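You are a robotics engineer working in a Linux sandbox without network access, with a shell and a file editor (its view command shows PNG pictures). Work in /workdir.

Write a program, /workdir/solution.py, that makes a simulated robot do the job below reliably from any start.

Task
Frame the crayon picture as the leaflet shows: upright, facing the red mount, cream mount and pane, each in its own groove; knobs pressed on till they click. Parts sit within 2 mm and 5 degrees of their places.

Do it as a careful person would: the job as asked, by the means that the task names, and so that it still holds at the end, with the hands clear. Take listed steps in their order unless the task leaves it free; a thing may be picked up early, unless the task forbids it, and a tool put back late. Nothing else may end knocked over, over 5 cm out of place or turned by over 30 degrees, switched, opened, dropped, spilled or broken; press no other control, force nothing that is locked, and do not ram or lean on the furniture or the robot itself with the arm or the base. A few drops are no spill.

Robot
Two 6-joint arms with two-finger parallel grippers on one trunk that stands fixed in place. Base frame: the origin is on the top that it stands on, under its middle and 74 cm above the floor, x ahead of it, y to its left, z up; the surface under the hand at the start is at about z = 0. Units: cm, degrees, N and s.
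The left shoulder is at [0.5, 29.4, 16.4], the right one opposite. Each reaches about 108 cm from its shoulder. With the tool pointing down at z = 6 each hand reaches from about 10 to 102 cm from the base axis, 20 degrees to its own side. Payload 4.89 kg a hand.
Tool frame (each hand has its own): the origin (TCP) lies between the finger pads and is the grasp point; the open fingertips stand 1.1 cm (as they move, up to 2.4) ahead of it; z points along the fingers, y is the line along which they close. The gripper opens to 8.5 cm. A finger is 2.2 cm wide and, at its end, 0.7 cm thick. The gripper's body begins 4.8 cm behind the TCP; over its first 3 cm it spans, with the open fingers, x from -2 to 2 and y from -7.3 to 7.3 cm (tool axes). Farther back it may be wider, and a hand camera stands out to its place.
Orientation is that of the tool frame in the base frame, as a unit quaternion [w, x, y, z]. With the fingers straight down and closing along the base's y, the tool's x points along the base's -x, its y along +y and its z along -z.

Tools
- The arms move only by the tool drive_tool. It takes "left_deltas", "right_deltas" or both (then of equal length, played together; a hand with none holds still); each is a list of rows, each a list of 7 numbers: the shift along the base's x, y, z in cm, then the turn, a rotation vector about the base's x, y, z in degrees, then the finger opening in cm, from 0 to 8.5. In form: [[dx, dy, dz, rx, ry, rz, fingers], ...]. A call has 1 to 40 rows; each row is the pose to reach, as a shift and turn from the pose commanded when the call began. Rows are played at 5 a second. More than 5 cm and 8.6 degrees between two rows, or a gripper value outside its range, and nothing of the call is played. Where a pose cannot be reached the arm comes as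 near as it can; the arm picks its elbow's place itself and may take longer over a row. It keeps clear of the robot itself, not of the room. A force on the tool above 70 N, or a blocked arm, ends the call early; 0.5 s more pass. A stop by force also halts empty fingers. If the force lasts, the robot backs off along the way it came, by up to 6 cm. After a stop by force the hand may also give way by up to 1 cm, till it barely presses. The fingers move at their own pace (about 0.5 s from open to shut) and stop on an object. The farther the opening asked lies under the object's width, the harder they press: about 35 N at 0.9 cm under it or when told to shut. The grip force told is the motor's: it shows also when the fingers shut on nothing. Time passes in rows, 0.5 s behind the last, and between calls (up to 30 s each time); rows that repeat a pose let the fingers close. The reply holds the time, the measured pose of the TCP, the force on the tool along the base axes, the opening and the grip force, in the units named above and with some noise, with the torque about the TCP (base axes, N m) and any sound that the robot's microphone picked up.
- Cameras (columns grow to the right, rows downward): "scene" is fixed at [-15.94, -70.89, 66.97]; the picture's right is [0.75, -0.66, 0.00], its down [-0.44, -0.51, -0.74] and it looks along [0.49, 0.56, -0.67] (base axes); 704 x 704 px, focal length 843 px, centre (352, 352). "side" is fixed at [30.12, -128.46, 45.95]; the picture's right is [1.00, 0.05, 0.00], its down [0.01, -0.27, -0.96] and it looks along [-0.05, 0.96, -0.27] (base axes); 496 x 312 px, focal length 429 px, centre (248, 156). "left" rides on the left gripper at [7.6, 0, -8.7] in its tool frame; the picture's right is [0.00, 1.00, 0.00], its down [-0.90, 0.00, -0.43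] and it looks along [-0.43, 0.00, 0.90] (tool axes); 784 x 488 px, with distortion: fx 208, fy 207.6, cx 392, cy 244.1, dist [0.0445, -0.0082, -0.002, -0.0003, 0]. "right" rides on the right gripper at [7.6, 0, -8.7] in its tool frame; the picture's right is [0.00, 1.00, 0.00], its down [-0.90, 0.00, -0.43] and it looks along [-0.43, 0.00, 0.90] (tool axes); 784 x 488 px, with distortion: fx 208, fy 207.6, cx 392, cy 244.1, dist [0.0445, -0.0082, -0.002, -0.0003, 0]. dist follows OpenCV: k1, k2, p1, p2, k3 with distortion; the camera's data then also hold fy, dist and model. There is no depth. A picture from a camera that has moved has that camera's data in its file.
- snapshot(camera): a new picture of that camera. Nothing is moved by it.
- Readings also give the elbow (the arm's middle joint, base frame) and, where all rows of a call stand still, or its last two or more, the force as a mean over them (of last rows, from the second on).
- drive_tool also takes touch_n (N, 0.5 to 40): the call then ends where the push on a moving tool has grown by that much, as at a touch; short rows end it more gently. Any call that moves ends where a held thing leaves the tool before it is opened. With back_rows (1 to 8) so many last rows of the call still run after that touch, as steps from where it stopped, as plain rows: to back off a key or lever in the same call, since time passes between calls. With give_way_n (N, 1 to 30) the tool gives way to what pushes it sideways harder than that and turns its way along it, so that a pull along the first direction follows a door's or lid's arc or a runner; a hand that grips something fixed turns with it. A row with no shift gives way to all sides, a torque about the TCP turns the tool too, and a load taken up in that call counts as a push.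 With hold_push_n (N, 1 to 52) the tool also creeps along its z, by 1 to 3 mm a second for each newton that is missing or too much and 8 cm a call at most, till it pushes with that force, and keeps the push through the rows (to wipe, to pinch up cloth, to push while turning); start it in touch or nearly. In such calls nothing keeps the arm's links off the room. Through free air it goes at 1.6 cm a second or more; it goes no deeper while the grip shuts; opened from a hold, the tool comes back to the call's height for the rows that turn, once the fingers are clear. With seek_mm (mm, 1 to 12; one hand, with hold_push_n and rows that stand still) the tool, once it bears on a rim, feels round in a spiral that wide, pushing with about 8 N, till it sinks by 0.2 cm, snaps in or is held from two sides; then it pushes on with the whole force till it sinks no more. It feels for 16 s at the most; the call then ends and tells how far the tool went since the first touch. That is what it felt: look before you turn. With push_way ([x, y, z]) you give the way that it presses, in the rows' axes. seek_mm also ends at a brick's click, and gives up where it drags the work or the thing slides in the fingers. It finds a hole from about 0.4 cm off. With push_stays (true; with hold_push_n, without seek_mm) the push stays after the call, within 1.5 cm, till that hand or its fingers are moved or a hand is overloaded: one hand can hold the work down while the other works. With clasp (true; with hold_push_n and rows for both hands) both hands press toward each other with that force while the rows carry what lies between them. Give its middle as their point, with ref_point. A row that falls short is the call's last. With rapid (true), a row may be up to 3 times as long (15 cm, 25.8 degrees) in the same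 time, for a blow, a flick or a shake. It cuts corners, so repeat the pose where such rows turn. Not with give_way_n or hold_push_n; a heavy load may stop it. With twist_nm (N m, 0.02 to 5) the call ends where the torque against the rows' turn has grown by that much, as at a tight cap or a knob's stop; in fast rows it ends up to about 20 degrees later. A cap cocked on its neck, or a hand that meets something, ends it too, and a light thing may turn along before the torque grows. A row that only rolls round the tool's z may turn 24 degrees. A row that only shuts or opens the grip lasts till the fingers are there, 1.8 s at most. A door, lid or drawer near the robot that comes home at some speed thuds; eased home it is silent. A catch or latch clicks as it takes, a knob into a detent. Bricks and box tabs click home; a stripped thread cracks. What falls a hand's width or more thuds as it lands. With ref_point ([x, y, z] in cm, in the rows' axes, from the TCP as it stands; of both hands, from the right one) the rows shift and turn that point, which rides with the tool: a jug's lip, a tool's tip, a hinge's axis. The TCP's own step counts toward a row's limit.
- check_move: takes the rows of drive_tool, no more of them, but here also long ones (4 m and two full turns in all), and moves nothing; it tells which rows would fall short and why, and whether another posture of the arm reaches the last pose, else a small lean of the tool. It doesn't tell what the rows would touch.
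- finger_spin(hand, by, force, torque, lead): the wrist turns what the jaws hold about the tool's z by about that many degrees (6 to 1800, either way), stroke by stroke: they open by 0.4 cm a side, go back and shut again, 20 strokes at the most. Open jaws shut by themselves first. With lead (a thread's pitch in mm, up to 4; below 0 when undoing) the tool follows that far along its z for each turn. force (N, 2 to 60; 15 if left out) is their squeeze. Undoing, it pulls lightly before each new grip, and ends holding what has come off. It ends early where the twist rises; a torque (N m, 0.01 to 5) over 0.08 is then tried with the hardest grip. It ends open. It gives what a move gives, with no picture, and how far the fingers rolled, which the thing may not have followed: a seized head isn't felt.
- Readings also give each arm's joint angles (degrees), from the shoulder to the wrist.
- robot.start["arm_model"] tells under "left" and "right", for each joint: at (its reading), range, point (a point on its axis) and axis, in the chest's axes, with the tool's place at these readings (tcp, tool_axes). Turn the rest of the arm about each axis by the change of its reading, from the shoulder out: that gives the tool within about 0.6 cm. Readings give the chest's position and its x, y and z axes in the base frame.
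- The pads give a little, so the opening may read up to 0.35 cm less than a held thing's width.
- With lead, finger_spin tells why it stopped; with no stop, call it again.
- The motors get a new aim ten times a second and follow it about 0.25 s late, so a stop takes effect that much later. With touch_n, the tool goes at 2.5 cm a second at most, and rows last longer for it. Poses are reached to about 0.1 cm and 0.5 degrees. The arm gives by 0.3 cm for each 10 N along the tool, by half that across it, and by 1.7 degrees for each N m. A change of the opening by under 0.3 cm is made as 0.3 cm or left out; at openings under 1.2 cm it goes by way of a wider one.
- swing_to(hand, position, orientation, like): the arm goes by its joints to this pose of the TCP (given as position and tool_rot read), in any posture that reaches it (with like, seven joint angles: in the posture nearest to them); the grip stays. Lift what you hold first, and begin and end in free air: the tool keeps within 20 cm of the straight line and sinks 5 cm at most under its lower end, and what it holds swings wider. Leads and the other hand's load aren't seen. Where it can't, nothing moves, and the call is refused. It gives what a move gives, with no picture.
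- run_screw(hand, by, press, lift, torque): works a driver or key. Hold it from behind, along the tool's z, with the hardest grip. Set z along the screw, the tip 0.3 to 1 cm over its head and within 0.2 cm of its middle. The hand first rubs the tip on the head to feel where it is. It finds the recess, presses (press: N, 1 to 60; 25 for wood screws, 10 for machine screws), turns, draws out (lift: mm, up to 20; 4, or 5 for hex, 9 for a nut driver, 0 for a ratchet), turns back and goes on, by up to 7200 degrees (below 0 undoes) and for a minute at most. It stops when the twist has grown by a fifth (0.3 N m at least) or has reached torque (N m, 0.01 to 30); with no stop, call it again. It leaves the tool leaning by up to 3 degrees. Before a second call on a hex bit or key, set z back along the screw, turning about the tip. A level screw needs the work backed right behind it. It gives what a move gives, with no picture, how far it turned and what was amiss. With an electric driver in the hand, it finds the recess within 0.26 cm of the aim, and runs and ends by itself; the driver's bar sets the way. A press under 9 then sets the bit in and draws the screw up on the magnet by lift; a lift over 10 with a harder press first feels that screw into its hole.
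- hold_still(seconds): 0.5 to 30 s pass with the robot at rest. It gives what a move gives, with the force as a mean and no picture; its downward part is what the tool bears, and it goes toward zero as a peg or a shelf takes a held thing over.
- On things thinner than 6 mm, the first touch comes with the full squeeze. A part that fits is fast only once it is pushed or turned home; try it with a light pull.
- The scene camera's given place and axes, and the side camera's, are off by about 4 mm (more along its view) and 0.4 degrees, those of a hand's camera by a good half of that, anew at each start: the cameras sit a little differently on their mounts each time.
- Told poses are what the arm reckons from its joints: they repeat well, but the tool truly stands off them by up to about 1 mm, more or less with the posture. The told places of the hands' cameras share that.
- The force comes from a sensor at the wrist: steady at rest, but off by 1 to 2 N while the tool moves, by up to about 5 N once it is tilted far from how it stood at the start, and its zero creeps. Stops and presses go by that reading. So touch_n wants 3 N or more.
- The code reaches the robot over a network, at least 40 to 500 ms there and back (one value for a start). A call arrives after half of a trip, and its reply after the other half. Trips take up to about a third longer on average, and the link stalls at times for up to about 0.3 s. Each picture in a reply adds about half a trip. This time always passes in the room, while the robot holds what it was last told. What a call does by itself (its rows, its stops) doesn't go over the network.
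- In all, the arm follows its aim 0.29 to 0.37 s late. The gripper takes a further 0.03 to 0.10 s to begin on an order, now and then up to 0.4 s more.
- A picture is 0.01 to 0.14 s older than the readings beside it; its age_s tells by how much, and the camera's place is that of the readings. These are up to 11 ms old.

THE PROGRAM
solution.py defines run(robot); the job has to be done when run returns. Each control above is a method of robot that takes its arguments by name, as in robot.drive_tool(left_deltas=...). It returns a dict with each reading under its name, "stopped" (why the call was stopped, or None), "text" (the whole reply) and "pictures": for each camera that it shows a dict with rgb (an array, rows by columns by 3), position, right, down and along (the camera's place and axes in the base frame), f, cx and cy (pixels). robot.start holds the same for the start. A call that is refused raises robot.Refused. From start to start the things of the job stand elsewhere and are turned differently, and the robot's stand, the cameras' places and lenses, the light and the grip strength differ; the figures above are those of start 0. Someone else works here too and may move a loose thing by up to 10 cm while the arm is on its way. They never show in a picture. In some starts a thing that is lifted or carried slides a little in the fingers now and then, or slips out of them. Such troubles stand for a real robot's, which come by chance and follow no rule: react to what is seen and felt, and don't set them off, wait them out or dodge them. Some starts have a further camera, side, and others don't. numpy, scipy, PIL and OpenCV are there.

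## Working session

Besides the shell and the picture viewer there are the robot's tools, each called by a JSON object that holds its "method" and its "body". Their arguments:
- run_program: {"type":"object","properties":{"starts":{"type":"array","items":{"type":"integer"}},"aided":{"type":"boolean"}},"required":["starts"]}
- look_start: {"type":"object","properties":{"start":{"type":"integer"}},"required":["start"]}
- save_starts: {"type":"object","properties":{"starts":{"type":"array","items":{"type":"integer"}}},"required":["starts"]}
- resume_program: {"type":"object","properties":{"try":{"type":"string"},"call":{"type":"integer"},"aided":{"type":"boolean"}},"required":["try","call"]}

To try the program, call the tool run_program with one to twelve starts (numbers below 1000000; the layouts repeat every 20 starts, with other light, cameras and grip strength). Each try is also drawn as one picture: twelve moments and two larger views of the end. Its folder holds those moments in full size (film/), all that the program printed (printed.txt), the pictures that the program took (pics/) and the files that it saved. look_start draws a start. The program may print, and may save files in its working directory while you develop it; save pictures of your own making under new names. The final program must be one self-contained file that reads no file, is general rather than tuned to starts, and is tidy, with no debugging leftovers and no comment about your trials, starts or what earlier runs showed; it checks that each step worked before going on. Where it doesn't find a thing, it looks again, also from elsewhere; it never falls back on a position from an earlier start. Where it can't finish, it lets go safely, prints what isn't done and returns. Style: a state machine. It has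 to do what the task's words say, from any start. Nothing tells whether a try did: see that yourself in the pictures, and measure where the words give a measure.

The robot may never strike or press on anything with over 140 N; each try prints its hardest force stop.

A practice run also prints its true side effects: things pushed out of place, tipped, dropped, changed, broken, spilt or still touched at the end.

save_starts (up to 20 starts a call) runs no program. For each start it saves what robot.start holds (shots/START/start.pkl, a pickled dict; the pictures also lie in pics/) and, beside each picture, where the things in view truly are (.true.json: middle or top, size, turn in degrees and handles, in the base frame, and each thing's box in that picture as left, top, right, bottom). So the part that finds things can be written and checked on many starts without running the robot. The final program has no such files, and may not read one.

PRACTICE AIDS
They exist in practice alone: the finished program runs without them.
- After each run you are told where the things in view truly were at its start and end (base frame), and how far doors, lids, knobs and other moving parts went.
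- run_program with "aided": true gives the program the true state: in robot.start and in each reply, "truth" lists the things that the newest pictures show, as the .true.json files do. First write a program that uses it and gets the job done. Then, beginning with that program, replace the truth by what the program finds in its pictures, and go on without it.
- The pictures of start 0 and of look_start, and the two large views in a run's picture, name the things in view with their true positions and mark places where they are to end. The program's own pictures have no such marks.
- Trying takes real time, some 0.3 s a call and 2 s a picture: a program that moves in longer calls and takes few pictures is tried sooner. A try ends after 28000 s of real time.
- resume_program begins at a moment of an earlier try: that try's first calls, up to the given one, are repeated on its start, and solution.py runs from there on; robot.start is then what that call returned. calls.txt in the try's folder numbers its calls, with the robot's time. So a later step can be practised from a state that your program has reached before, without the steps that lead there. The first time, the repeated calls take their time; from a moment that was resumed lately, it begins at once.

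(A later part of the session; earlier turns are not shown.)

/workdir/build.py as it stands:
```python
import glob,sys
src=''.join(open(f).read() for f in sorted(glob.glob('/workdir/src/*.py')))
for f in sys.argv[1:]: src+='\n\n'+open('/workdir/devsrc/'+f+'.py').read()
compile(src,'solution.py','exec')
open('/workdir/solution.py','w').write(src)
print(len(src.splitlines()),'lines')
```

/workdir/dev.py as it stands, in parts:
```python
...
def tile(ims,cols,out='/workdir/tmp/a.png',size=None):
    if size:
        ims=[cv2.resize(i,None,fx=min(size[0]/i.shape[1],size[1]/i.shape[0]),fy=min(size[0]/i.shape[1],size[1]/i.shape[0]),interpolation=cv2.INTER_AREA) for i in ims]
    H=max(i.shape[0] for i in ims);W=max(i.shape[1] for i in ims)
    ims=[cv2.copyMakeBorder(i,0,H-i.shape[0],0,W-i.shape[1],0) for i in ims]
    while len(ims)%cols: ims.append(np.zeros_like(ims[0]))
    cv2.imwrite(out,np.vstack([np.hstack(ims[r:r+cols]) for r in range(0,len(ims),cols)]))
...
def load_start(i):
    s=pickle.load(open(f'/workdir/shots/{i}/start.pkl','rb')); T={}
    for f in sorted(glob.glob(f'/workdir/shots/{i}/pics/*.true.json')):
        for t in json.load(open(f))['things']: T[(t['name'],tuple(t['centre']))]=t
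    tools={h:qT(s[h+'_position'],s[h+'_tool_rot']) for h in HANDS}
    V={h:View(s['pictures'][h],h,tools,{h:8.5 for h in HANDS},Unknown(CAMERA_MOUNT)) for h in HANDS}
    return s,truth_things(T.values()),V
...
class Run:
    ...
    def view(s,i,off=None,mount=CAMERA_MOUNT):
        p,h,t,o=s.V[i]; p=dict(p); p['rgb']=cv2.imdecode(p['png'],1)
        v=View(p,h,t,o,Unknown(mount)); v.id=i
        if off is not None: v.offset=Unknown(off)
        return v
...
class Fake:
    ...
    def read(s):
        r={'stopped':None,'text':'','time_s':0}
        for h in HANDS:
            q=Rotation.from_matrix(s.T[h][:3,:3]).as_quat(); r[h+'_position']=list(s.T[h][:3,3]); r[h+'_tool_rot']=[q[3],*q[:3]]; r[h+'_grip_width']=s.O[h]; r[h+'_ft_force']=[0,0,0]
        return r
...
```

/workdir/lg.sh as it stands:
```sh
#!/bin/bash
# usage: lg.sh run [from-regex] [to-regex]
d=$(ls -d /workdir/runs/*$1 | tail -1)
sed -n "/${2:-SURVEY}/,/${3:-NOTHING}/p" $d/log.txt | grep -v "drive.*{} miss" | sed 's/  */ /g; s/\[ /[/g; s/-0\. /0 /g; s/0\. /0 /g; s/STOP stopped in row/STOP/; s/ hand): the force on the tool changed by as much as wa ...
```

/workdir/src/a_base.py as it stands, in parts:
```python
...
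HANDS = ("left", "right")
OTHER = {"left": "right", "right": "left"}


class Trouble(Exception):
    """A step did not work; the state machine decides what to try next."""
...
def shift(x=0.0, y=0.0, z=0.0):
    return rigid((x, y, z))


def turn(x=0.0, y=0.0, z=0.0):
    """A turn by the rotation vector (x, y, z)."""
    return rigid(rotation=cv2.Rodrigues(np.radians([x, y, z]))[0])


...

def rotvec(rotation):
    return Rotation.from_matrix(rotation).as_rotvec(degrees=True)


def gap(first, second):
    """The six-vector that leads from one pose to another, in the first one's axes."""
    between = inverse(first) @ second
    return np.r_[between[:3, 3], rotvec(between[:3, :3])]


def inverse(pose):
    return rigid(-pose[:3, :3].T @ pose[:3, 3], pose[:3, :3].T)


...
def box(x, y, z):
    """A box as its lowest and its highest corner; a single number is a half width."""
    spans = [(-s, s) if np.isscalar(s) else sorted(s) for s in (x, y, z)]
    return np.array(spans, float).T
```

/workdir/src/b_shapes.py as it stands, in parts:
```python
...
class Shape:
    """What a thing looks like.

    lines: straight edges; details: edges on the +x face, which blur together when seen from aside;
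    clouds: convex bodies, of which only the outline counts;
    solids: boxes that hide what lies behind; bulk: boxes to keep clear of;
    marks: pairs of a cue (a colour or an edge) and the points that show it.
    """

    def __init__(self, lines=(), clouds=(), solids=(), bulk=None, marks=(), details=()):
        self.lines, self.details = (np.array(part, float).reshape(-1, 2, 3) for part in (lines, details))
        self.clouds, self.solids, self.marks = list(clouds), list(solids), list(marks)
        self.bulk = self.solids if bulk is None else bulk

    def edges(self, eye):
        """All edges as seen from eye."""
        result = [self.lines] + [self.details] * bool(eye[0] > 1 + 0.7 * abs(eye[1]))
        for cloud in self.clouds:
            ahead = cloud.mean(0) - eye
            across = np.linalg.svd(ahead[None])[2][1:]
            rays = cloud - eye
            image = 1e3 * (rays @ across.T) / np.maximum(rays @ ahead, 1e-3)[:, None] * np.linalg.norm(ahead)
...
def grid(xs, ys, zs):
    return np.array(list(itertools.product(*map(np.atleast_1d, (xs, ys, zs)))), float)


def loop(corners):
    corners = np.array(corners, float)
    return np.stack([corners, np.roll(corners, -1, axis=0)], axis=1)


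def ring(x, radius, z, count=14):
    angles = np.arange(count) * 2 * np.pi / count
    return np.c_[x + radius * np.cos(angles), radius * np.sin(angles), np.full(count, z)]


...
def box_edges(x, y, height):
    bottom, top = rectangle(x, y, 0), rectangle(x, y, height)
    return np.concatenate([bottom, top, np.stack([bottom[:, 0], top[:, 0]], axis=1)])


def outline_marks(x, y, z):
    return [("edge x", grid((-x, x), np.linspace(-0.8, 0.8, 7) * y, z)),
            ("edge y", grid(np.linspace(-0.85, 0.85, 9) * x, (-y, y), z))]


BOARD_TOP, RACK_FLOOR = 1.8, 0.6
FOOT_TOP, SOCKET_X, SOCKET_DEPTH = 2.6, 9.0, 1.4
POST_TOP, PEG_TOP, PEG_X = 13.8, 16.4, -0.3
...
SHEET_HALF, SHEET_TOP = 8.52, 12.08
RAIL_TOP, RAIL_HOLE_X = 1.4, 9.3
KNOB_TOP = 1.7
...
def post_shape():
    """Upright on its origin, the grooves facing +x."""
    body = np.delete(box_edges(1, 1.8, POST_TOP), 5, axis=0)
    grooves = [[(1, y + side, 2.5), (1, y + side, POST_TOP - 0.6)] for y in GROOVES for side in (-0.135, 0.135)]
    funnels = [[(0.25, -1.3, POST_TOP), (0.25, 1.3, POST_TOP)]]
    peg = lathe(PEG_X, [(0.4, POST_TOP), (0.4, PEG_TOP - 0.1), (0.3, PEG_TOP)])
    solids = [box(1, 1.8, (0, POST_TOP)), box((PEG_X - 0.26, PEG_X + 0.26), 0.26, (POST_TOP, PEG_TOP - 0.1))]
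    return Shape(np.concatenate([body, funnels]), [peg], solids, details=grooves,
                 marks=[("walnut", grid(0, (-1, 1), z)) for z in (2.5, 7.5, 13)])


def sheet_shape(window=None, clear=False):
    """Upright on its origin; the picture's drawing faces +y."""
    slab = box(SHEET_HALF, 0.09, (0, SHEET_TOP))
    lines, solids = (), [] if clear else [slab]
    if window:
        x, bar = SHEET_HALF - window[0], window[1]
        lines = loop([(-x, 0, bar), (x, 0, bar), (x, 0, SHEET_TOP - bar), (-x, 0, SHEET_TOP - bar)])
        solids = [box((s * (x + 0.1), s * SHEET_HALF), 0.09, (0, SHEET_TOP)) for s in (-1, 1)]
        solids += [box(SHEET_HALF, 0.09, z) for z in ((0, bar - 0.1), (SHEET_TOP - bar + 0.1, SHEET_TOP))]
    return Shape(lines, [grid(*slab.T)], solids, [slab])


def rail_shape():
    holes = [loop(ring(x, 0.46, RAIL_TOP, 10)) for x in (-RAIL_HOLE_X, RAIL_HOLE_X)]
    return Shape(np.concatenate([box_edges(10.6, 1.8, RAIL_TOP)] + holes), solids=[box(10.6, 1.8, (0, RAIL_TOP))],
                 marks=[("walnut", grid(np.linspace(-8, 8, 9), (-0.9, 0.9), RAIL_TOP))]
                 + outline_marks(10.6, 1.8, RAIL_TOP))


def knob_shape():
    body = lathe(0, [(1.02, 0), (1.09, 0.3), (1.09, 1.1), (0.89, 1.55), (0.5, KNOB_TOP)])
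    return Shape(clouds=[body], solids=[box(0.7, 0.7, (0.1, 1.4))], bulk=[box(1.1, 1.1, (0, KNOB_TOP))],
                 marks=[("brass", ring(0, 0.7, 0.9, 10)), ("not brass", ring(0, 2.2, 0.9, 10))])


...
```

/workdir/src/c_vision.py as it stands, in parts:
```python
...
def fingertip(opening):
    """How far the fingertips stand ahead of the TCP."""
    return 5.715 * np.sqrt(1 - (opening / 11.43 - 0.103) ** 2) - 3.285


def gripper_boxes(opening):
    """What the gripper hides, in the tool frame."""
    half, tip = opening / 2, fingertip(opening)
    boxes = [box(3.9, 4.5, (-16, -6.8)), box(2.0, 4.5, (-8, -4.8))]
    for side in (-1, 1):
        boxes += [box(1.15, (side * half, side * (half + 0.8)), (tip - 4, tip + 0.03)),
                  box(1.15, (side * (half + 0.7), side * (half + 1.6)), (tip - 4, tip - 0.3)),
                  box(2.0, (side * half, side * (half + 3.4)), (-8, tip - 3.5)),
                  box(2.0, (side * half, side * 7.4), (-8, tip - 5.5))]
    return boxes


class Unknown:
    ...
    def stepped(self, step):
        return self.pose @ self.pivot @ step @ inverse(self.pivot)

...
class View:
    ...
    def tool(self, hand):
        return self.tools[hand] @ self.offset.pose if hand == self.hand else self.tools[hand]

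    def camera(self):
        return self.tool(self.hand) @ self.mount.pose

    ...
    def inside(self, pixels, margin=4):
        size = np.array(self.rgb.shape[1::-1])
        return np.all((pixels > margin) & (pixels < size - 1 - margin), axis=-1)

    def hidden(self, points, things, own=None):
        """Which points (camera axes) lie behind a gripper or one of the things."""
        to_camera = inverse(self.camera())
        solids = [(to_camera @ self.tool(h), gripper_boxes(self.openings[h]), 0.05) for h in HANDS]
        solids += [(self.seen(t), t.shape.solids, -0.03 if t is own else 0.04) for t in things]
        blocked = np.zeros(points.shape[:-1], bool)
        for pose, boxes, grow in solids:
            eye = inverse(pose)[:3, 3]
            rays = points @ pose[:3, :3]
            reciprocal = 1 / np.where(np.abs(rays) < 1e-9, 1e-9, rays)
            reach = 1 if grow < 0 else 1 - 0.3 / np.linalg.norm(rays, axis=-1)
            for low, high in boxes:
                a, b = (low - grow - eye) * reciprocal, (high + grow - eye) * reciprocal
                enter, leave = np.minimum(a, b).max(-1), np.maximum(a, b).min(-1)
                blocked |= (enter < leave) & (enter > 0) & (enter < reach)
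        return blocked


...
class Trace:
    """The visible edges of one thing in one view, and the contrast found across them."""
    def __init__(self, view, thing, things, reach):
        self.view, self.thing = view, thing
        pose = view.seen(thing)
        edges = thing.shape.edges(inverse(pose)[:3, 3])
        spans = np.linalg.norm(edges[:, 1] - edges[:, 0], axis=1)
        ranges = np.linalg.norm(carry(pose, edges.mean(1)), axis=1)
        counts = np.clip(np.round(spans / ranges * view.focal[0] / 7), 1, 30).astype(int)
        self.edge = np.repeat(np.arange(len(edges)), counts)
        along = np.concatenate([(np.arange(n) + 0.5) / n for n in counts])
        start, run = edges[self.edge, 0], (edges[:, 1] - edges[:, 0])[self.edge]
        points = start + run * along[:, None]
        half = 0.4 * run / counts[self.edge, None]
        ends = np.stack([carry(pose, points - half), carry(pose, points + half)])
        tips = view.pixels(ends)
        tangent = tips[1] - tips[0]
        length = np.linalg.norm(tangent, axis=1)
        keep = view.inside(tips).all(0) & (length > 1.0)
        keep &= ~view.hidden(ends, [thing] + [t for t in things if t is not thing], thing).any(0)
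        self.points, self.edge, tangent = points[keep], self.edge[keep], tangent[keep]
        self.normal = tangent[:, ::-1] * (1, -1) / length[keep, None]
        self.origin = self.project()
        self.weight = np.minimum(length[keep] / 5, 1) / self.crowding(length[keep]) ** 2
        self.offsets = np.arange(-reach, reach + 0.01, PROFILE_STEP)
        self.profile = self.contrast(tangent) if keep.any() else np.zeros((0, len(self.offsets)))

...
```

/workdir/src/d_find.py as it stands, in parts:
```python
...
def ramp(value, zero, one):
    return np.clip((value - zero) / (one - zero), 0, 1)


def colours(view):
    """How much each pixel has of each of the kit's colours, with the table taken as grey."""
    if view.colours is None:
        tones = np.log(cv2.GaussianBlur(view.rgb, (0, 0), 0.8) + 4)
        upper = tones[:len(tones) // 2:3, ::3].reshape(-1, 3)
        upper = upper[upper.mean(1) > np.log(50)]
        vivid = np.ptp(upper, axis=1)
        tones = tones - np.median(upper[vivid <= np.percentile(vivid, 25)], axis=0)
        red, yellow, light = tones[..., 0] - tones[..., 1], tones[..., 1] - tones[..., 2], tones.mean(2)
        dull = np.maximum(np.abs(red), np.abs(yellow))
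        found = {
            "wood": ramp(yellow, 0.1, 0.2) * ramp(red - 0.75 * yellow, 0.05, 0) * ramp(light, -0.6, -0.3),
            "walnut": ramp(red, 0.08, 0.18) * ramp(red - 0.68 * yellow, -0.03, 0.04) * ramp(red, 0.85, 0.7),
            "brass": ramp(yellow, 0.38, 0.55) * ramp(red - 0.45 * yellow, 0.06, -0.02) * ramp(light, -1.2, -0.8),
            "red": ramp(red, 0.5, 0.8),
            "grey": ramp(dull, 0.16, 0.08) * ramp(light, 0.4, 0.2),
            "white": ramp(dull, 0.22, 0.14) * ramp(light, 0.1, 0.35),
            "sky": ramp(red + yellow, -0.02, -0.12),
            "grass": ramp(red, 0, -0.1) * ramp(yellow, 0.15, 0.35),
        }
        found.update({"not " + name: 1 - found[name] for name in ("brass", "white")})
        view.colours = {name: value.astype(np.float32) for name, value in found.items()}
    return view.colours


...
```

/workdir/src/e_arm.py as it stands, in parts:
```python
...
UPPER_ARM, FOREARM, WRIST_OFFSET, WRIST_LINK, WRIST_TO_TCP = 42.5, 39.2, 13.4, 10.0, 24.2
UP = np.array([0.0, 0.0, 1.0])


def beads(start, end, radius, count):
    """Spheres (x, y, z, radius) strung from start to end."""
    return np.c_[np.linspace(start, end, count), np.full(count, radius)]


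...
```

```bash
cd /workdir && ls runs; ls runs/*start45* | head -40; cat devsrc/xp.py devsrc/x2.py; cat devsrc/stats.py | head -70
```

```text
002_start0
003_start20
004_start0
005_start13
006_start21
006_start24
006_start27
006_start29
006_start36
007_start21
008_start21
009_start21
010_start21
011_start21
012_start21
013_start21
014_start40
014_start42
014_start43
014_start45
015_start101
015_start21
015_start40
015_start42
016_start102
016_start103
016_start104
016_start105
016_start106
016_start107
016_start110
016_start111
017_start21
018_start21
019_start21
020_start21
021_start21
022_start21
023_start21
024_start21
025_start21
calls.txt
film
film.png
fits.pkl
log.txt
pics
printed.txt
solution.py
texts.txt
np.set_printoptions(precision=2,suppress=True,linewidth=200)
class X:
    def __init__(s,robot):
        s.r=robot
        if 'arm_model' not in robot.start: robot.start['arm_model']={'left':{'point':[[6,42,0]]},'right':{'point':[[6,-42,0]]}}
        s.rig=Rig(robot); s.n=0
    def truth(s,name,cam='left',save=None):
        r=s.r.snapshot(camera=cam)
        if save: cv2.imwrite('x_%02d_%s.png'%(s.n,save),np.asarray(r['pictures'][cam]['rgb'])[...,::-1]); s.n+=1
        T=[t for t in r['truth'] if name in t['name']]
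        print('  truth',save or '',[(t['centre'],t['yaw'],t['tilt'],t['foot_top_z']) for t in T])
        return T[0] if T else None
    def say(s,what,h,r=None):
        g=s.rig; print(what,'t %.1f'%g.reading['time_s'],split_pose(g.tool(h)),'F',g.force(h),'open %.2f'%g.opening(h),str(r)[:70] if r else '',[l for l in g.reading['text'].split('\n') if l.startswith('heard')] or '')
def edge_pose(P,d,pitch,opening,side):
    a=np.radians(pitch); z=np.cos(a)*d-np.sin(a)*UP; y=np.sin(a)*d+np.cos(a)*UP
    return rigid(P+opening/2*y-fingertip(opening)*z,np.c_[np.cross(side*y,z),side*y,z])
def run(robot):
    x=X(robot); rig=x.rig; A,B='left','right'; rig.grips={A:4.0,B:0}
    def tr(cam=B,save=None):
        r=robot.snapshot(camera=cam)
        if save: cv2.imwrite('x_%02d.png'%x.n,np.asarray(r['pictures'][cam]['rgb'])[...,::-1]); x.n+=1
        return [t for t in r['truth'] if 'pane' in t['name']][0]
    rig.lift(A,3); rig.lift(B,3); L=17.05; side=1; a0=86; w=4.5; press=0.17; lb=20; fb=8
    for (th1,a1,gam,psi) in [(22,50,22,18),(30,55,22,18),(25,62,15,12),(15,50,15,12)]:
        t=tr(); P=flat(*t['centre'],t['yaw']); d=P[:3,0]
        if abs(t['centre'][1]-30.5)>1.2:
            T=hand_pose((*(P[:2,3]-5*d[:2]),2.0+fingertip(w)),t['yaw']-90); rig.straight(A,shift(z=0.6)@T); rig.lower(A,1,0.15,4); T=rig.tool(A)
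            k=31-t['centre'][1]
            rig.drive(A,[T]*3+[shift(*-d*v)@T for v in np.linspace(0,k,8)],hold_push_n=5); rig.lift(A,3)
            t=tr(); P=flat(*t['centre'],t['yaw']); d=P[:3,0]
        E=P[:3,3]-d*L/2; H=P[:3,3]+d*L/2; E[2]=H[2]=1.8
        rig.grips[A]=w; e=np.cross(UP,d)
        def at(th,beta,adv,g=0,p=-8,corner=-1.1,depth=0):
            """sheet frame: x inward, y along edge, z normal"""
            S=rigid(H,np.c_[d,e,UP])@turn(y=th)@shift(adv-L)
            T0=edge_pose(np.zeros(3),np.array([1.,0,0]),90-beta,w,side)@shift(z=depth)
            return S@shift(y=corner)@turn(z=-p)@turn(x=-g)@shift(y=-corner)@T0
        rig.straight(A,shift(z=0.7)@at(0,4,-0.5))
        TB=hand_pose(H-0.5*d+UP*(0.2+1.1*np.sin(np.radians(lb)))-d*1.1*np.cos(np.radians(lb)),t['yaw'],lb)@shift(z=-fingertip(0))
        rig.straight(B,shift(z=0.6)@TB); rig.lower(B,1.5,0.15,4); rig.lower(A,1.5,0.12,4)
        rig.drive(B,[rig.tool(B)]*4,hold_push_n=fb,push_way=[0,0,-1],push_stays=True)
        T=rig.tool(A); tip=carry(T,(0,-side*w/2,fingertip(w)))
        H[2]=tip[2]-press
        def legs(keys):
            out=[]
            for (k0,_),(k1,n) in zip(keys,keys[1:]): out+=[at(*(np.array(k0)+(np.array(k1)-np.array(k0))*f)) for f in np.arange(1,n+1)/n]
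            return out
        K=[((0,4,-0.5,0,-8,-1.1,0),0),((0,4,0.3,0,-8,-1.1,0),6),((3,7,0.55,0,-8,-1.1,0),6),((8,22,0.75,gam,-8,-1.1,0),8),((10,22,0.8,gam,psi,-1.1,0),8)]
        r=rig.drive(A,legs(K)); t0=tr(B,1); F0=rig.force(A)
        dep=2.2*np.sin(np.radians(gam))-0.15
        K=[((10,22,1.1,gam,psi,1.1,dep),0),((12,22,1.2,0,0,1.1,dep),8),((th1,th1+90-a1,1.5,0,0,1.1,dep),10)]
        r=rig.drive(A,legs(K))
        t1=tr(B,1); F1=rig.force(A); T=rig.tool(A)
        r2=rig.drive(A,[T@shift(z=v) for v in np.linspace(0.3,2.2,8)]); F2=rig.force(A)
        t2=tr(B,1)
        rig.lift(B,3)
        th=np.radians(a1); u=-d*np.cos(th)+UP*np.sin(th)
        Hn=H+1.3*d
        G=edge_pose(Hn+u*(L-2.6),d,a1,0,side)
        r3=rig.straight(A,G,0.7); rig.set_grip(A,1.2); rig.set_grip(A,0); F3=rig.force(A); o=rig.opening(A); rig.lift(A,2)
        t3=tr(B,1); c=carry(inverse(rig.tool(A)),t3['centre'])
        mv=lambda q:'%.1f'%((np.array(q['centre'])-t['centre'])@d-L/2*(1-np.sqrt(1-((q['foot_top_z'][1]-2)/L)**2)))
        print((th1,a1,gam,psi),'walk',t0['foot_top_z'][1],mv(t0),'%.1f'%(F0@d),'rolled',t1['foot_top_z'][1],mv(t1),F1,'adv',t2['foot_top_z'][1],mv(t2),F2,'held',o,'centre in tool',c,'depth %.1f'%(2.4+L/2-c[2]),r,r2,r3)
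        if o>0.1:
            rig.lift(A,-1.9); rig.set_grip(A,w)
            rig.straight(A,at(5,45,1.5,0,0,0,2),1.0); rig.straight(A,at(5,45,-2,0,0))
        rig.set_grip(A,w); rig.lift(A,3)
np.set_printoptions(precision=1,suppress=True,linewidth=200)
def kind(n):
    for a,b in (('foot','foot'),('post','post'),('rail','rail'),('knob','knob'),('board','board'),('leaflet','leaflet'),('red','red mount'),('cream','cream mount'),('pane','pane'),('picture','picture')):
        if a in n: return b
def truth_things(T):
    out=[]
    for t in T:
        n,c,y=kind(t['name']),t['centre'],t['yaw']; z=t['foot_top_z'][0]
        if n in('foot','board'): out.append(Thing(n,flat(c[0],c[1],0,y)))
        elif n in('post','rail','knob'): out.append(Thing(n,flat(c[0],c[1],z,y)))
        elif n=='leaflet': out.append(Thing('leaflet',flat(c[0],c[1],0,y+90)@shift(-9.65)))
        elif n: out.append(Thing(n,flat(*c,y)@turn(x=-t['tilt'])@shift(z=-6.04)))
    return out
def run(robot):
    job=Job(robot); rig=job.rig
    ft=[t for t in robot.start['truth'] if 'foot' in t['name'] or 'leaflet' in t['name'] or 'board' in t['name']]
    def d(T): return sum(min(np.linalg.norm(np.subtract(a['centre'],b['centre'])) for b in T if b['name']==a['name']) if any(b['name']==a['name'] for b in T) else 0 for a in ft)
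    L=min(TAB,key=lambda i:d(TAB[i]))
    rig.things=truth_things(TAB[L]); job.foot=next(t for t in rig.things if t.name=='foot')
    SHEET.hold=SHEET_TOP-3.2
    def truth(hand,name):
        r=robot.snapshot(camera=hand); T=[t for t in r['truth'] if kind(t['name'])==name]
        return min(T,key=lambda t:np.linalg.norm(np.subtract(t['centre'],rig.tool(hand)[:3,3]))) if T else None
    for h in HANDS: rig.lift(h,max(38-rig.tool(h)[2,3],0),4); rig.park(h)
    fakes=[Thing('post',job.seat(i,0,1),job.foot) for i in (0,1)]
    allp=list(rig.things); done=[]
    for idx in range(9):
      for attempt in range(2):
        try:
            job.mounted=(fakes+[None]*9)[:idx]; keep=rig.things
            rig.things=[t for t in allp if t not in done]
            job.plan(); rig.things=allp
            hand,part,H=job.hand,job.part,job.handling(); home=part.world(); G=job.grasp_on_part
            seat=job.foot.pose@job.seat(idx,job.spin,job.front)
            rig.park(OTHER[hand],[rig.posture(hand,p@G) for p in (home,seat)])
            over=max(b[1,2] for b in part.shape.bulk)-H.hold+2
            if not rig.travel(hand,shift(z=over)@home@G,H.width+2.4): raise Trouble('no way')
            if rig.straight(hand,home@G,1.0,touch_n=8): raise Trouble('touched')
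            t0=rig.reading['time_s']; bad=None
            try:
                job.grasp()
                if not rig.travel(hand,job.tool_over_seat(H.hover)): raise Trouble('noway')
                job.check_hold()
                rig.reading=robot.hold_still(seconds=20); job.check_hold()
            except Trouble as e: bad=e
            t=truth(hand,part.name); W=part.world(rig.tools()); mid=np.mean([part.shape.spheres()[:,:3].max(0),part.shape.spheres()[:,:3].min(0)],0)
            off=np.array(t['centre'])-carry(W,mid) if t else np.zeros(3)
            if bad or np.linalg.norm(off)>0.35 or t and t['tilt']>1:
                print(part.name,'dt %.1f'%(rig.reading['time_s']-t0),'BAD' if bad else 'SLID',str(bad)[:30],'open',rig.opening(hand),'part z %.1f'%W[2,3],'dist %.0f'%np.linalg.norm((W-home)[:2,3]),'off',off,t and (t['centre'],t['tilt']))
            if bad:
                part.parent=None; part.pose=home; rig.set_grip(hand,H.width+2.4); rig.lift(hand,10)
                t=truth(hand,part.name); print('   ->',t and (t['centre'],t['yaw'],t['tilt'],t['foot_top_z']))
                if t and np.linalg.norm(np.array(t['centre'])-carry(home,mid))<0.6 and attempt==0: continue
                done.append(part); break
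            try:
                rig.travel(hand,shift(z=4.5-off[2])@home@G); job.check_hold()
            except Trouble as e:
                W=part.world(rig.tools()); part.parent=None; part.pose=home; rig.set_grip(hand,H.width+2.4); rig.lift(hand,10)
                t=truth(hand,part.name); print(part.name,'BACK z %.1f'%W[2,3],t and (t['centre'],t['yaw'],t['tilt'],t['foot_top_z'])); done.append(part); break
            rig.straight(hand,shift(z=-off[2])@home@G,0.5,touch_n=8)
            rig.set_grip(hand,H.width+2.0); part.parent=None; part.pose=home; rig.lift(hand,over+1); done.append(part)
            break
        except Trouble as e:
            print('skip',ORDER[idx],e); 
            if job.part is not None and job.part.parent in HANDS: return
            done.append(job.part); break
```

View /workdir/start0/pics/000_scene.png

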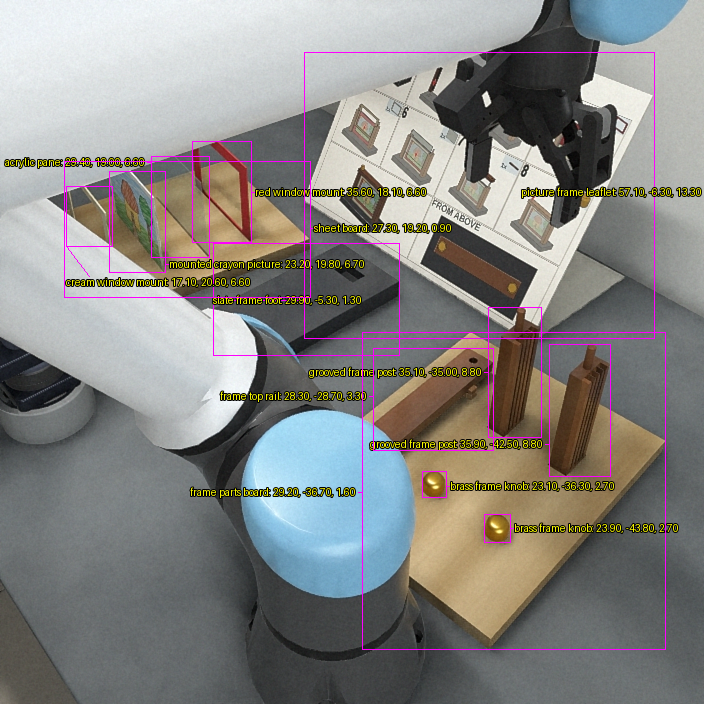

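```bash
cd /workdir && ./lg.sh 014_start45 "PLAN knob" | head -60; grep -h -i "left the tool" runs/*/texts.txt | cut -c1-420 | head -4; grep -h "BAD" runs/01[56]*/printed.txt | cut -c1-170; grep -h -i "heard" runs/*/texts.txt | cut -c1-100 | sort | uniq -c
```

```text
 544.7 == PLAN knob right call 241 cpu 53
 544.7 plan right knob grasp [0.42 0 2.81 0 10 0 ] spin 300.0 front 1
 544.7 == APPROACH knob right call 241 cpu 54
 556.4 fit#193 board [66] 0.93 moved [-0.03 -0.01 0 0 0 0.04]
 556.4 fit#196 knob [66] 0.73 moved [0.02 0 0 0 0 0 ]
 560.9 drive right {'touch_n': 5} miss [0 0.01 0.04 0.18 0.13 0.25] F [-1.3 -0.5 0.3] open 4.60 
 560.9 == GRASP knob right call 247 cpu 55
 567.1 drive right {'touch_n': 15} rel [-8.01 -25.38 -12.66 -0.21 0.13 2.58] F [-1.3 -0.4 -1.1] open 2.16 
 568.9 == CARRY knob right call 251 cpu 55
 576.3 == ALIGN knob right call 253 cpu 55
 576.3 fit#200 foot [68, 69] 0.83 moved [0.06 -0.01 -0.03 0 0 -0.06]
 576.3 fit#203 knob [68, 69] 0.72 moved [0.04 0.01 0.02 0 0 0 ]
 576.3 joint#204 [68, 69] foot 0.83 [-0.01 0 -0.04 -0.02 0 -0.04] | knob 0.68 [0 -0.01 0.01 0 0 0 ] | post 0.76 [-0.04 -0.01 0 0.01 -0.07 -0.12] | post 0.82 [-0.01 0.01 0 -0.01 0.01 0.05] | 
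 584.5 drive right {'touch_n': 3} rel [0.03 0.02 1.54 0.13 0.04 -0.06] F [-1.4 -0.5 -1. ] open 2.16 
 584.5 == INSERT knob right call 260 cpu 56
 588.6 drive right {'touch_n': 12} rel [0.02 0.02 0.32 0.13 0.04 -0.06] F [-1.1 -0.4 -0.5] open 2.16 
 594.2 drive right {'touch_n': 36} rel [0.16 0.03 -0.19 0.21 -0.79 -0.07] F [0 -0.6 2. ] open 2.16 STOP 24 (right) touch
 594.2 == RELEASE knob right call 262 cpu 56
 595.9 drive right {} rel [0.06 0.03 -0.2 0.31 -0.23 -0.07] F [-1. -0.2 0.2] open 3.80 
 598.1 == VERIFY knob right call 264 cpu 56
 598.1 fit#207 foot [70, 71] 0.83 moved [0.02 0.03 -0.01 0 0 0.04]
 598.1 fit#210 knob [70, 71] 0.83 moved [0.01 0.01 0.16 0 0 0 ]
 598.1 == PLAN knob right call 266 cpu 57
 598.1 plan right knob grasp [0.42 0 2.81 0 10 0 ] spin 300.0 front 1
 598.1 == INSPECT knob right call 266 cpu 57
 598.1 == RETIRE knob right call 266 cpu 57
stopped in row 5 (left hand): the held thing left the tool; the commanded pose is now the measured one
stopped in row 8 (right hand): the held thing left the tool; the commanded pose is now the measured one
picture dt 11.5 BAD the left arm did not arrive (s open 0.0 part z 19.1 dist 6 off [ -0.3   2.8 -23.2] ([30.2, 25.9, 1.9], 90)
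rail dt 11.1 BAD the right arm did not arrive ( open 0.0 part z 16.7 dist 22 off [  0.2  -2.5 -15.6] ([32.4, -6.4, 1.8], 90)
post dt 4.1 BAD the fingers do not have the po open 0.0 part z 0.6 dist 0 off [ 0.3 -4.5 -0. ] ([42.0, -49.5, 9.0], 13)
picture dt 7.8 BAD the picture did not come free open 0.0 part z 5.1 dist 0 off [ 0.  -0.  -4.5] ([28.4, 33.1, 6.7], 2)
pane dt 13.2 BAD the fingers do not have the pa open 1.58 part z 0.8 dist 0 off [ 0.7 -0.1  0. ] ([37.3, 32.9, 6.8], 4)
post dt 8.6 BAD the post did not come free open 0.79 part z 5.1 dist 0 off [-0.1 -0.1 -4.6] ([39.6, -34.5, 8.9], 0)
      1 heard: snap
```

View /workdir/runs/014_start45/film.png

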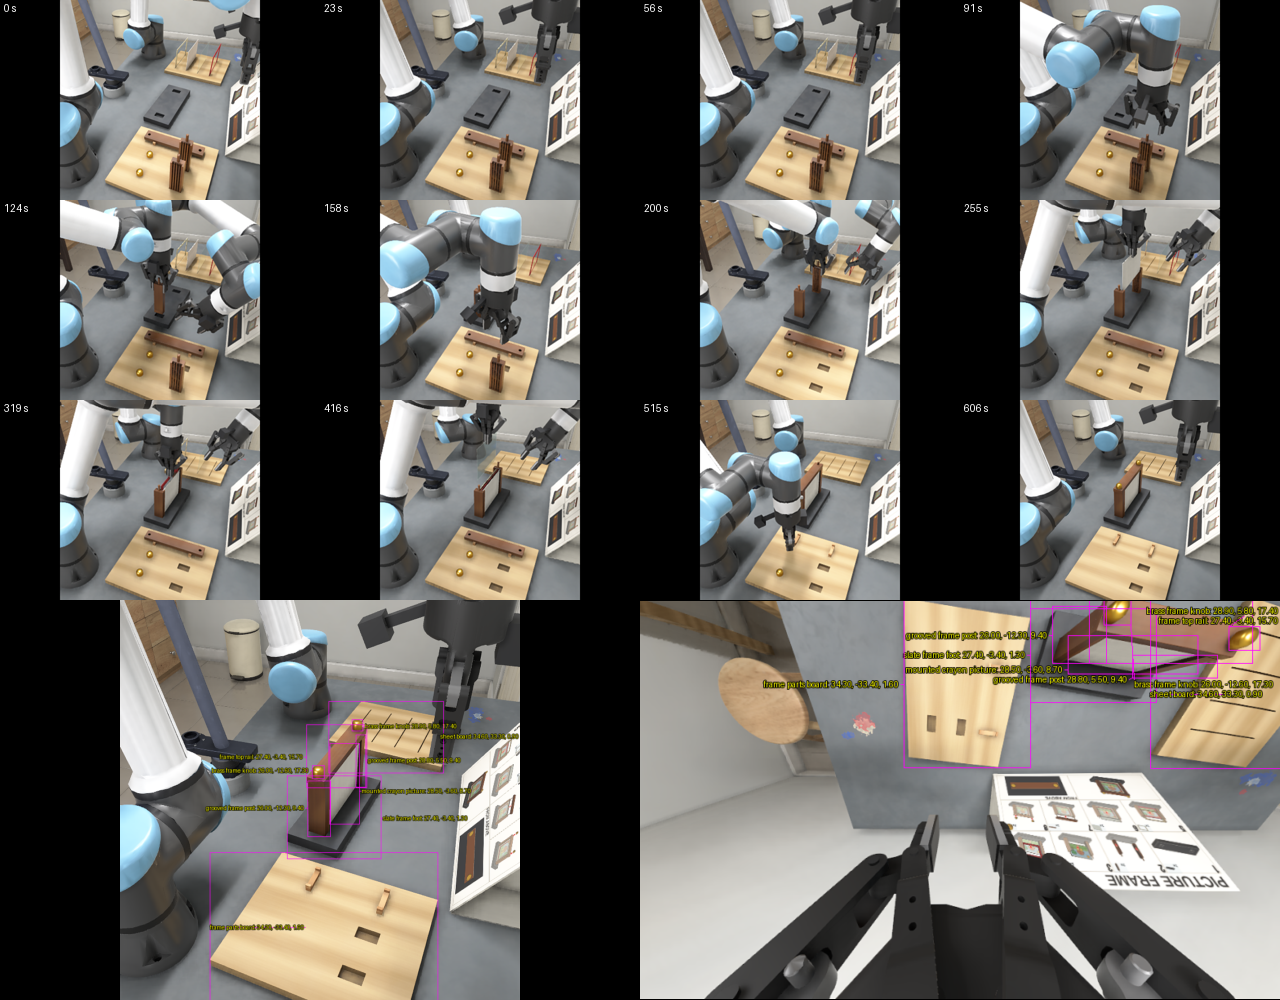

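```bash
cd /workdir && cp -r src src_v1 && python3 - <<'EOF'
import re
def sub(path, old, new, count=1):
    s=open(path).read()
    assert s.count(old)>=1, (path, old)
    open(path,'w').write(s.replace(old,new) if count==0 else s.replace(old,new,count))

# ---- base
sub('src/a_base.py','''def inverse(pose):''','''def within(first, second, distance, angle):
    off = gap(first, second)
    return np.linalg.norm(off[:3]) < distance and np.linalg.norm(off[3:]) < angle


def inverse(pose):''')
sub('src/a_base.py','''def rotvec(rotation):''','''def nudges(steps):
    """The transforms of many six-vectors."""
    poses = np.tile(np.eye(4), (len(steps), 1, 1))
    poses[:, :3, 3], poses[:, :3, :3] = steps[:, :3], Rotation.from_rotvec(steps[:, 3:], degrees=True).as_matrix()
    return poses


def about(pivot, move):
    """A move that is given in the axes of a pivot."""
    return pivot @ move @ inverse(pivot)


def rotvec(rotation):''')
sub('src/a_base.py','''OTHER = {"left": "right", "right": "left"}
''','''OTHER = {"left": "right", "right": "left"}
SIDE = {"left": 1, "right": -1}
UP = np.array([0.0, 0.0, 1.0])
''')
sub('src/e_arm.py','''UP = np.array([0.0, 0.0, 1.0])
''','')

# ---- shapes
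sub('src/b_shapes.py','''    marks: pairs of a cue (a colour or an edge) and the points that show it.
    """

    def __init__(self, lines=(), clouds=(), solids=(), bulk=None, marks=(), details=()):
        self.lines, self.details = (np.array(part, float).reshape(-1, 2, 3) for part in (lines, details))
        self.clouds, self.solids, self.marks = list(clouds), list(solids), list(marks)
        self.bulk = self.solids if bulk is None else bulk
''','''    marks: pairs of a cue (a colour or an edge) and the points that show it;
    sketch: the few long edges by which it is known from afar.
    """

    def __init__(self, lines=(), clouds=(), solids=(), bulk=None, marks=(), details=(), sketch=()):
        self.lines, self.details, self.sketch = (np.array(edges, float).reshape(-1, 2, 3)
                                                 for edges in (lines, details, sketch))
        self.clouds, self.solids, self.marks = list(clouds), list(solids), list(marks)
        self.bulk = self.solids if bulk is None else bulk
        if self.bulk:
            self.corners = np.vstack([grid(*part.T) for part in self.bulk])
            self.centre = shift(*self.bulk[0].mean(0))
''')
sub('src/b_shapes.py','''    return Shape(np.concatenate([body, funnels]), [peg], solids, details=grooves,
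''','''    return Shape(np.concatenate([body, funnels]), [peg], solids, details=grooves, sketch=box_edges(1, 1.8, POST_TOP),
''')
sub('src/b_shapes.py','''    lines, solids = (), [] if clear else [slab]
''','''    outline = loop([(-SHEET_HALF, 0, 0), (SHEET_HALF, 0, 0), (SHEET_HALF, 0, SHEET_TOP), (-SHEET_HALF, 0, SHEET_TOP)])
    lines, solids = outline[:0], [] if clear else [slab]
''')
sub('src/b_shapes.py','''    return Shape(lines, [grid(*slab.T)], solids, [slab])''','''    return Shape(lines, [grid(*slab.T)], solids, [slab], sketch=np.concatenate([outline, lines]))''')
sub('src/b_shapes.py','''    return Shape(np.concatenate([box_edges(10.6, 1.8, RAIL_TOP)] + holes), solids=[box(10.6, 1.8, (0, RAIL_TOP))],
                 marks=[("walnut", grid(np.linspace(-8, 8, 9), (-0.9, 0.9), RAIL_TOP))]
                 + outline_marks(10.6, 1.8, RAIL_TOP))''','''    body = box_edges(10.6, 1.8, RAIL_TOP)
    return Shape(np.concatenate([body] + holes), solids=[box(10.6, 1.8, (0, RAIL_TOP))], sketch=body,
                 marks=[("walnut", grid(np.linspace(-8, 8, 5), (-0.9, 0.9), RAIL_TOP / 2))])''')
sub('src/b_shapes.py','''    holes = [loop(ring(x, 0.46, RAIL_TOP, 10)) for x in (-RAIL_HOLE_X, RAIL_HOLE_X)]''','''    holes = [loop(ring(x, 0.46, z, 10)) for x in (-RAIL_HOLE_X, RAIL_HOLE_X) for z in (0, RAIL_TOP)]''')
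sub('src/b_shapes.py','''    return Shape(clouds=[body], solids=[box(0.7, 0.7, (0.1, 1.4))], bulk=[box(1.1, 1.1, (0, KNOB_TOP))],
''','''    return Shape(loop(ring(0, 0.44, 0, 8)), [body], [box(0.7, 0.7, (0, 1.4))], [box(1.1, 1.1, (0, KNOB_TOP))],
''')

# ---- vision
sub('src/c_vision.py','''        return self.pose @ self.pivot @ step @ inverse(self.pivot)''','''        return self.pose @ about(self.pivot, step)''')
sub('src/c_vision.py','''    def hidden(self, points, things, own=None):
        """Which points (camera axes) lie behind a gripper or one of the things."""
        to_camera = inverse(self.camera())
        solids = [(to_camera @ self.tool(h), gripper_boxes(self.openings[h]), 0.05) for h in HANDS]
        solids += [(self.seen(t), t.shape.solids, -0.03 if t is own else 0.04) for t in things]
        blocked = np.zeros(points.shape[:-1], bool)
        for pose, boxes, grow in solids:
            eye = inverse(pose)[:3, 3]
            rays = points @ pose[:3, :3]
            reciprocal = 1 / np.where(np.abs(rays) < 1e-9, 1e-9, rays)
            reach = 1 if grow < 0 else 1 - 0.3 / np.linalg.norm(rays, axis=-1)
            for low, high in boxes:
                a, b = (low - grow - eye) * reciprocal, (high + grow - eye) * reciprocal
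                enter, leave = np.minimum(a, b).max(-1), np.maximum(a, b).min(-1)
                blocked |= (enter < leave) & (enter > 0) & (enter < reach)
        return blocked
''','''    def depth(self, rays, things):
        """How many of its own lengths each ray (camera axes) runs till it meets a gripper or a thing."""
        to_camera = inverse(self.camera())
        solids = [(to_camera @ self.tool(h), gripper_boxes(self.openings[h]), 0.05) for h in HANDS]
        solids += [(self.seen(thing), thing.shape.solids, 0.04) for thing in things]
        return np.min([first_hit(rays, *solid) for solid in solids], axis=0)

    def hidden(self, points, things, own=None):
        """Which points (camera axes) lie behind a gripper, one of the things or their own thing."""
        blocked = self.depth(points, things) < 1 - 0.3 / np.linalg.norm(points, axis=-1)
        return blocked | (first_hit(points, self.seen(own), own.shape.solids, -0.03) < 1) if own else blocked


def first_hit(rays, pose, boxes, grow):
    eye, rays = inverse(pose)[:3, 3], rays @ pose[:3, :3]
    reciprocal = 1 / np.where(np.abs(rays) < 1e-9, 1e-9, rays)
    nearest = np.full(rays.shape[:-1], 1e3)
    for low, high in boxes:
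        a, b = (low - grow - eye) * reciprocal, (high + grow - eye) * reciprocal
        enter, leave = np.minimum(a, b).max(-1), np.maximum(a, b).min(-1)
        nearest = np.where((enter < leave) & (enter > 0), np.minimum(enter, nearest), nearest)
    return nearest
''')
sub('src/c_vision.py','''view.hidden(ends, [thing] + [t for t in things if t is not thing], thing)''','''view.hidden(ends, [t for t in things if t is not thing], thing)''')
sub('src/d_find.py','''            "grass": ramp(red, 0, -0.1) * ramp(yellow, 0.15, 0.35),
''','')

# ---- pads
sub('src/e_arm.py','''    half, tip = opening / 2, fingertip(opening)
    return np.vstack([beads((x, side * (half + 0.5), tip - 0.5), (x, side * (half + 0.7), tip - 3), 0.55, 3)
                      for x in (-0.6, 0.6) for side in (-1, 1)])
''','''    half, tip, sides = opening / 2, fingertip(opening), np.array([-1, 1])
    layers = [(grid((-1.1, 1.1), np.r_[sides * half, sides * (half + 0.7)], tip), 0),
              (grid((-0.75, 0, 0.75), sides * (half + 0.35), tip - np.linspace(0.35, 3.4, 6)), 0.35),
              (grid((-0.5, 0.5), sides * (half + 0.9), tip - 2.7), 0.6)]
    return np.vstack([np.c_[points, np.full(len(points), radius)] for points, radius in layers])
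''')
EOF
cat > src/d_hunt.py <<'EOF'


# --------------------------------------------------------------------------
# Finding a part that lies any way up
# --------------------------------------------------------------------------

DIRECTIONS, UNSEEN = 8, 0.3
FACES = np.array([turn(), turn(x=180), turn(x=90), turn(x=-90), turn(y=90), turn(y=-90)])


class Evidence:
    """The edges of a picture that the known things do not account for, sorted by their direction."""

    def __init__(self, view, known):
        self.view, self.fields = view, {}
        height, width = view.tone.shape[:2]
        pixels = np.stack(np.meshgrid(np.arange(0, width, 2.0), np.arange(0, height, 2.0)), -1)
        lens = np.array([[view.focal[0], 0, view.centre[0]], [0, view.focal[1], view.centre[1]], [0, 0, 1]])
        rays = cv2.undistortPoints(pixels.reshape(-1, 1, 2), lens, np.array(view.dist, float))
        rays = np.c_[rays[:, 0], np.ones(len(rays))].reshape(*pixels.shape[:2], 3)
        self.depth = view.depth(rays, known).repeat(2, 0).repeat(2, 1)[:height, :width].astype(np.float32)

        fresh = cv2.erode((self.depth > 0).astype(np.uint8), np.ones((3, 3), np.uint8))
        for thing in known:
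            trace = Trace(view, thing, known, 1)
            along = 5 * trace.normal[:, ::-1] * (1, -1)
            cv2.polylines(fresh, np.round(np.stack([trace.origin - along, trace.origin + along], 1)).astype(np.int32),
                          False, 0, 4)
        dy, dx = np.gradient(view.tone / view.faint, axis=(0, 1))
        self.ridges = []
        for angle in np.arange(DIRECTIONS) * np.pi / DIRECTIONS:
            c, s = float(np.cos(angle)), float(np.sin(angle))
            x, y = np.meshgrid(*[np.arange(-6, 7)] * 2)
            line = np.exp(-0.5 * (((c * x + s * y) / 2.8) ** 2 + ((c * y - s * x) / 0.6) ** 2)).astype(np.float32)
            across, along = (np.square(cv2.filter2D(slope, -1, line / line.sum())).mean(2)
                             for slope in (c * dy - s * dx, c * dx + s * dy))
            self.ridges.append(fresh * across / (across + 4 * along + 0.5))

    def field(self, blur):
        """The ridges, each widened to about blur pixels."""
        if blur not in self.fields:
            disc = cv2.getStructuringElement(cv2.MORPH_ELLIPSE, (2 * round(blur) + 1,) * 2)
            self.fields[blur] = np.array([cv2.GaussianBlur(cv2.dilate(ridge, disc), (0, 0), 0.3 + blur / 2)
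                                          for ridge in self.ridges])
        return self.fields[blur]

    def spots(self, pixels, depths):
        """Rows and columns of the pixels, and whether what lies there is in sight."""
        sighted = self.view.inside(pixels)
        columns, rows = np.moveaxis(np.where(sighted[..., None], pixels + 0.5, 0).astype(np.int32), -1, 0)
        return rows, columns, sighted & (depths < self.depth[rows, columns] + 0.6)

    def rate(self, shape, poses, blur):
        """For each pose a row: how well the picture shows the shape's edges and colours there."""
        poses = (inverse(self.view.camera()) @ poses).astype(np.float32)

        def project(points):
            seen = np.einsum("nij,kj->nki", poses[:, :3, :3], points.astype(np.float32), optimize=True)
            seen += poses[:, None, :3, 3]
            return self.view.pixels(seen), seen[..., 2]

        cues = []
        if len(shape.sketch):
            lengths = np.linalg.norm(shape.sketch[:, 1] - shape.sketch[:, 0], axis=1)
            pieces = [np.linspace(*edge, int(length // 3.5) + 2) for edge, length in zip(shape.sketch, lengths)]
            starts, ends = (np.vstack([piece[span] for piece in pieces]) for span in (np.s_[:-1], np.s_[1:]))
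            middles = (starts + ends) / 2
            (pixels, depths), (ahead, _) = project(middles), project(0.9 * middles + 0.1 * ends)
            run = ahead - pixels
            bins = np.round(np.arctan2(run[..., 1], run[..., 0]) * DIRECTIONS / np.pi).astype(np.int32) % DIRECTIONS
            rows, columns, sighted = self.spots(pixels, depths)
            eyes = -np.einsum("nji,nj->ni", poses[:, :3, :3], poses[:, :3, 3])
            outward = np.isclose(middles, shape.bulk[0][1]) * 1.0 - np.isclose(middles, shape.bulk[0][0])
            facing = np.any(outward * (eyes[:, None] - middles) > 0, axis=-1) | (np.abs(outward).sum(1) < 2)
            values = np.where(sighted, self.field(blur)[bins, rows, columns], UNSEEN)
            cues.append(np.sum(values * facing, 1) / np.maximum(facing.sum(1), 1))
        for colour, points in shape.marks:
            rows, columns, sighted = self.spots(*project(points))
            cues.append(np.where(sighted, colours(self.view)[colour][rows, columns], UNSEEN).mean(1))
        return np.transpose(cues)


def resting_poses(shape, near, count):
    """Poses by chance in which a shape might have come to rest, most of them near a place."""
    chance = np.random.default_rng(3)
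    heights = np.ptp(shape.corners @ FACES[:, 2, :3].T, axis=0)
    likely = 1 / (heights + 3)
    tilts = chance.normal(0, 1, (count, 3)) * (1, 1, 0) * chance.choice((0, 8, 25), (count, 1))
    yaws = chance.uniform(0, 360, (count, 1)) * UP
    poses = nudges(np.c_[0 * yaws, yaws]) @ nudges(np.c_[0 * tilts, tilts])
    poses = poses @ FACES[chance.choice(len(FACES), count, p=likely / likely.sum())]
    poses[:, :2, 3] = near[:2] + chance.normal(0, 1, (count, 2)) * chance.choice((5, 10, 25), (count, 1))
    poses = poses @ inverse(shape.centre)
    floors = chance.choice((0, 0, RACK_FLOOR, BOARD_TOP, BOARD_TOP, FOOT_TOP), count)
    poses[:, 2, 3] = floors - (poses[:, 2, :3] @ shape.corners.T).min(1)
    return poses


def hunt(shape, evidence, poses, pivot, ways, count):
    """Let the best of many guessed poses climb by random steps about the pivot; returns the best few."""
    chance = np.random.default_rng(4)

    def rate(guesses, blur):
        lots = np.array_split(guesses, len(guesses) // 8000 + 1)
        return np.concatenate([np.mean([seen.rate(shape, lot, blur) for seen in evidence], 0).prod(1) for lot in lots])

    scores = rate(poses, 6)
    for keep, blur, stride in ((600, 6, 1), (400, 6, 1), (250, 4, 0.8), (150, 4, 0.6), (100, 2, 0.4), (70, 2, 0.3),
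                               (50, 1, 0.2), (50, 1, 0.1)):
        poses = poses[np.argsort(-scores)[:keep]]
        steps = chance.normal(0, stride, (len(poses), 50, 6)) * ways * (chance.random((len(poses), 50, 6)) < 0.6)
        steps[:, 0] = 0
        tries = poses.repeat(50, 0) @ about(pivot, nudges(steps.reshape(-1, 6)))
        rates = rate(tries, blur).reshape(-1, 50)
        poses, scores = tries[50 * np.arange(len(poses)) + rates.argmax(1)], rates.max(1)
    best = []
    for pose in poses[np.argsort(-scores)]:
        if all(np.linalg.norm(gap(pose @ shape.centre, other @ shape.centre)[:3]) > 0.8 for other in best):
            best.append(pose)
    return best[:count]
EOF
python3 build.py && python3 -c "
exec(open('/workdir/dev.py').read())
import time
R=Run('014_start45'); print(len(R.V), len(R.F))
V=[R.view(i) for i in range(4)]
s,T,_=load_start(5)
for name in ('post','rail','pane','red mount','picture','knob','cream mount'):
    part=[t for t in T if t.name==name][0]; known=[t for t in T if t is not part]
    t0=time.time(); E=[Evidence(v,known) for v in V]; t1=time.time()
    P=hunt(part.shape,E,resting_poses(part.shape,part.pose[:3,3]+(8,-8,0),150000),part.shape.centre,np.array([1,1,1,6,6,6.]),4)
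    print(name,'%.1f %.1f'%(t1-t0,time.time()-t1))
    for p in P: print('   ',gap(part.pose@part.shape.centre,p@part.shape.centre).round(1), np.mean([e.rate(part.shape,p[None],1) for e in E],0))
    print('   true',np.mean([e.rate(part.shape,part.pose[None],1) for e in E],0))
cv2.imwrite('/workdir/tmp/a.png',np.vstack([np.hstack([V[i].rgb[...,::-1],255*np.max(E[i].ridges,0)[...,None].repeat(3,2)]) for i in (0,3)]))
"
```

```text
1591 lines
72 211
post 25.2 21.5
    [-22.4  11.8  -2.3  87.1  92.7  86.9] [[0.732 1.    1.    1.   ]]
    [-22.5  12.8  -3.5 -88.3  60.1 -67. ] [[0.828 1.    1.    0.875]]
    [-20.9  13.8  -5.1 -53.3 -75.7  77.9] [[0.699 0.946 1.    1.   ]]
    [-21.6  13.1  -4.1  16.1 -74.5   2.4] [[0.777 0.953 0.946 0.93 ]]
   true [[0.63  0.926 1.    0.825]]
rail 21.5 20.7
    [   0.     0.1    0.2    0.6 -179.3    4.6] [[0.91  0.976]]
   true [[0.899 0.975]]
pane 19.1 8.9
    [41.6 27.8  0.2 28.  86.3 28.5] [[0.857]]
    [  31.4   26.     2.5  -95.3   39.8 -116.4] [[0.85]]
    [ 28.4  20.1  -2.4  -8.9 170.7  42.6] [[0.847]]
    [  41.8   28.4   -0.7  -49.8   43.6 -150.4] [[0.841]]
   true [[0.568]]
red mount 19.2 17.0
    [41.3 22.  -0.6 23.6 97.4 29.9] [[0.864]]
    [  -0.1   -0.1    0.9    0.9   -0.5 -179.3] [[0.857]]
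    [ 41.2  21.8   0.8  -1.5 165.4  57. ] [[0.849]]
    [  34.3   12.5    1.8 -128.    10.8  -84.7] [[0.83]]
   true [[0.745]]
picture 18.9 8.9
    [  41.6   33.     1.3  -56.7   44.6 -143.8] [[0.867]]
    [  37.1   34.3   -0.8   -3.3   54.4 -170.6] [[0.861]]
    [  28.8   25.5   -0.6 -151.8   -8.3   -8. ] [[0.838]]
    [  33.6   24.8    0.9 -100.3   23.6 -117. ] [[0.819]]
   true [[0.604]]
knob 18.8 4.4
    [  -0.1    0.1   -0.1   -9.4 -170.6   -6. ] [[0.978 0.993]]
   true [[0.872 0.947]]
cream mount 18.9 17.8
    [ 31.3  31.9   0.1  -9.9 170.2  42.2] [[0.858]]
    [  40.5   41.     0.3    6.2 -170.6  -48.1] [[0.827]]
    [ 31.1  38.7   3.   25.7 106.9  36.8] [[0.818]]
    [  31.6   39.7    2.2   24.6 -114.4  -40.8] [[0.818]]
   true [[0.687]][ WARN:0@244.900] global loadsave.cpp:1063 imwrite_ Unsupported depth image for selected encoder is fallbacked to CV_8U.
```

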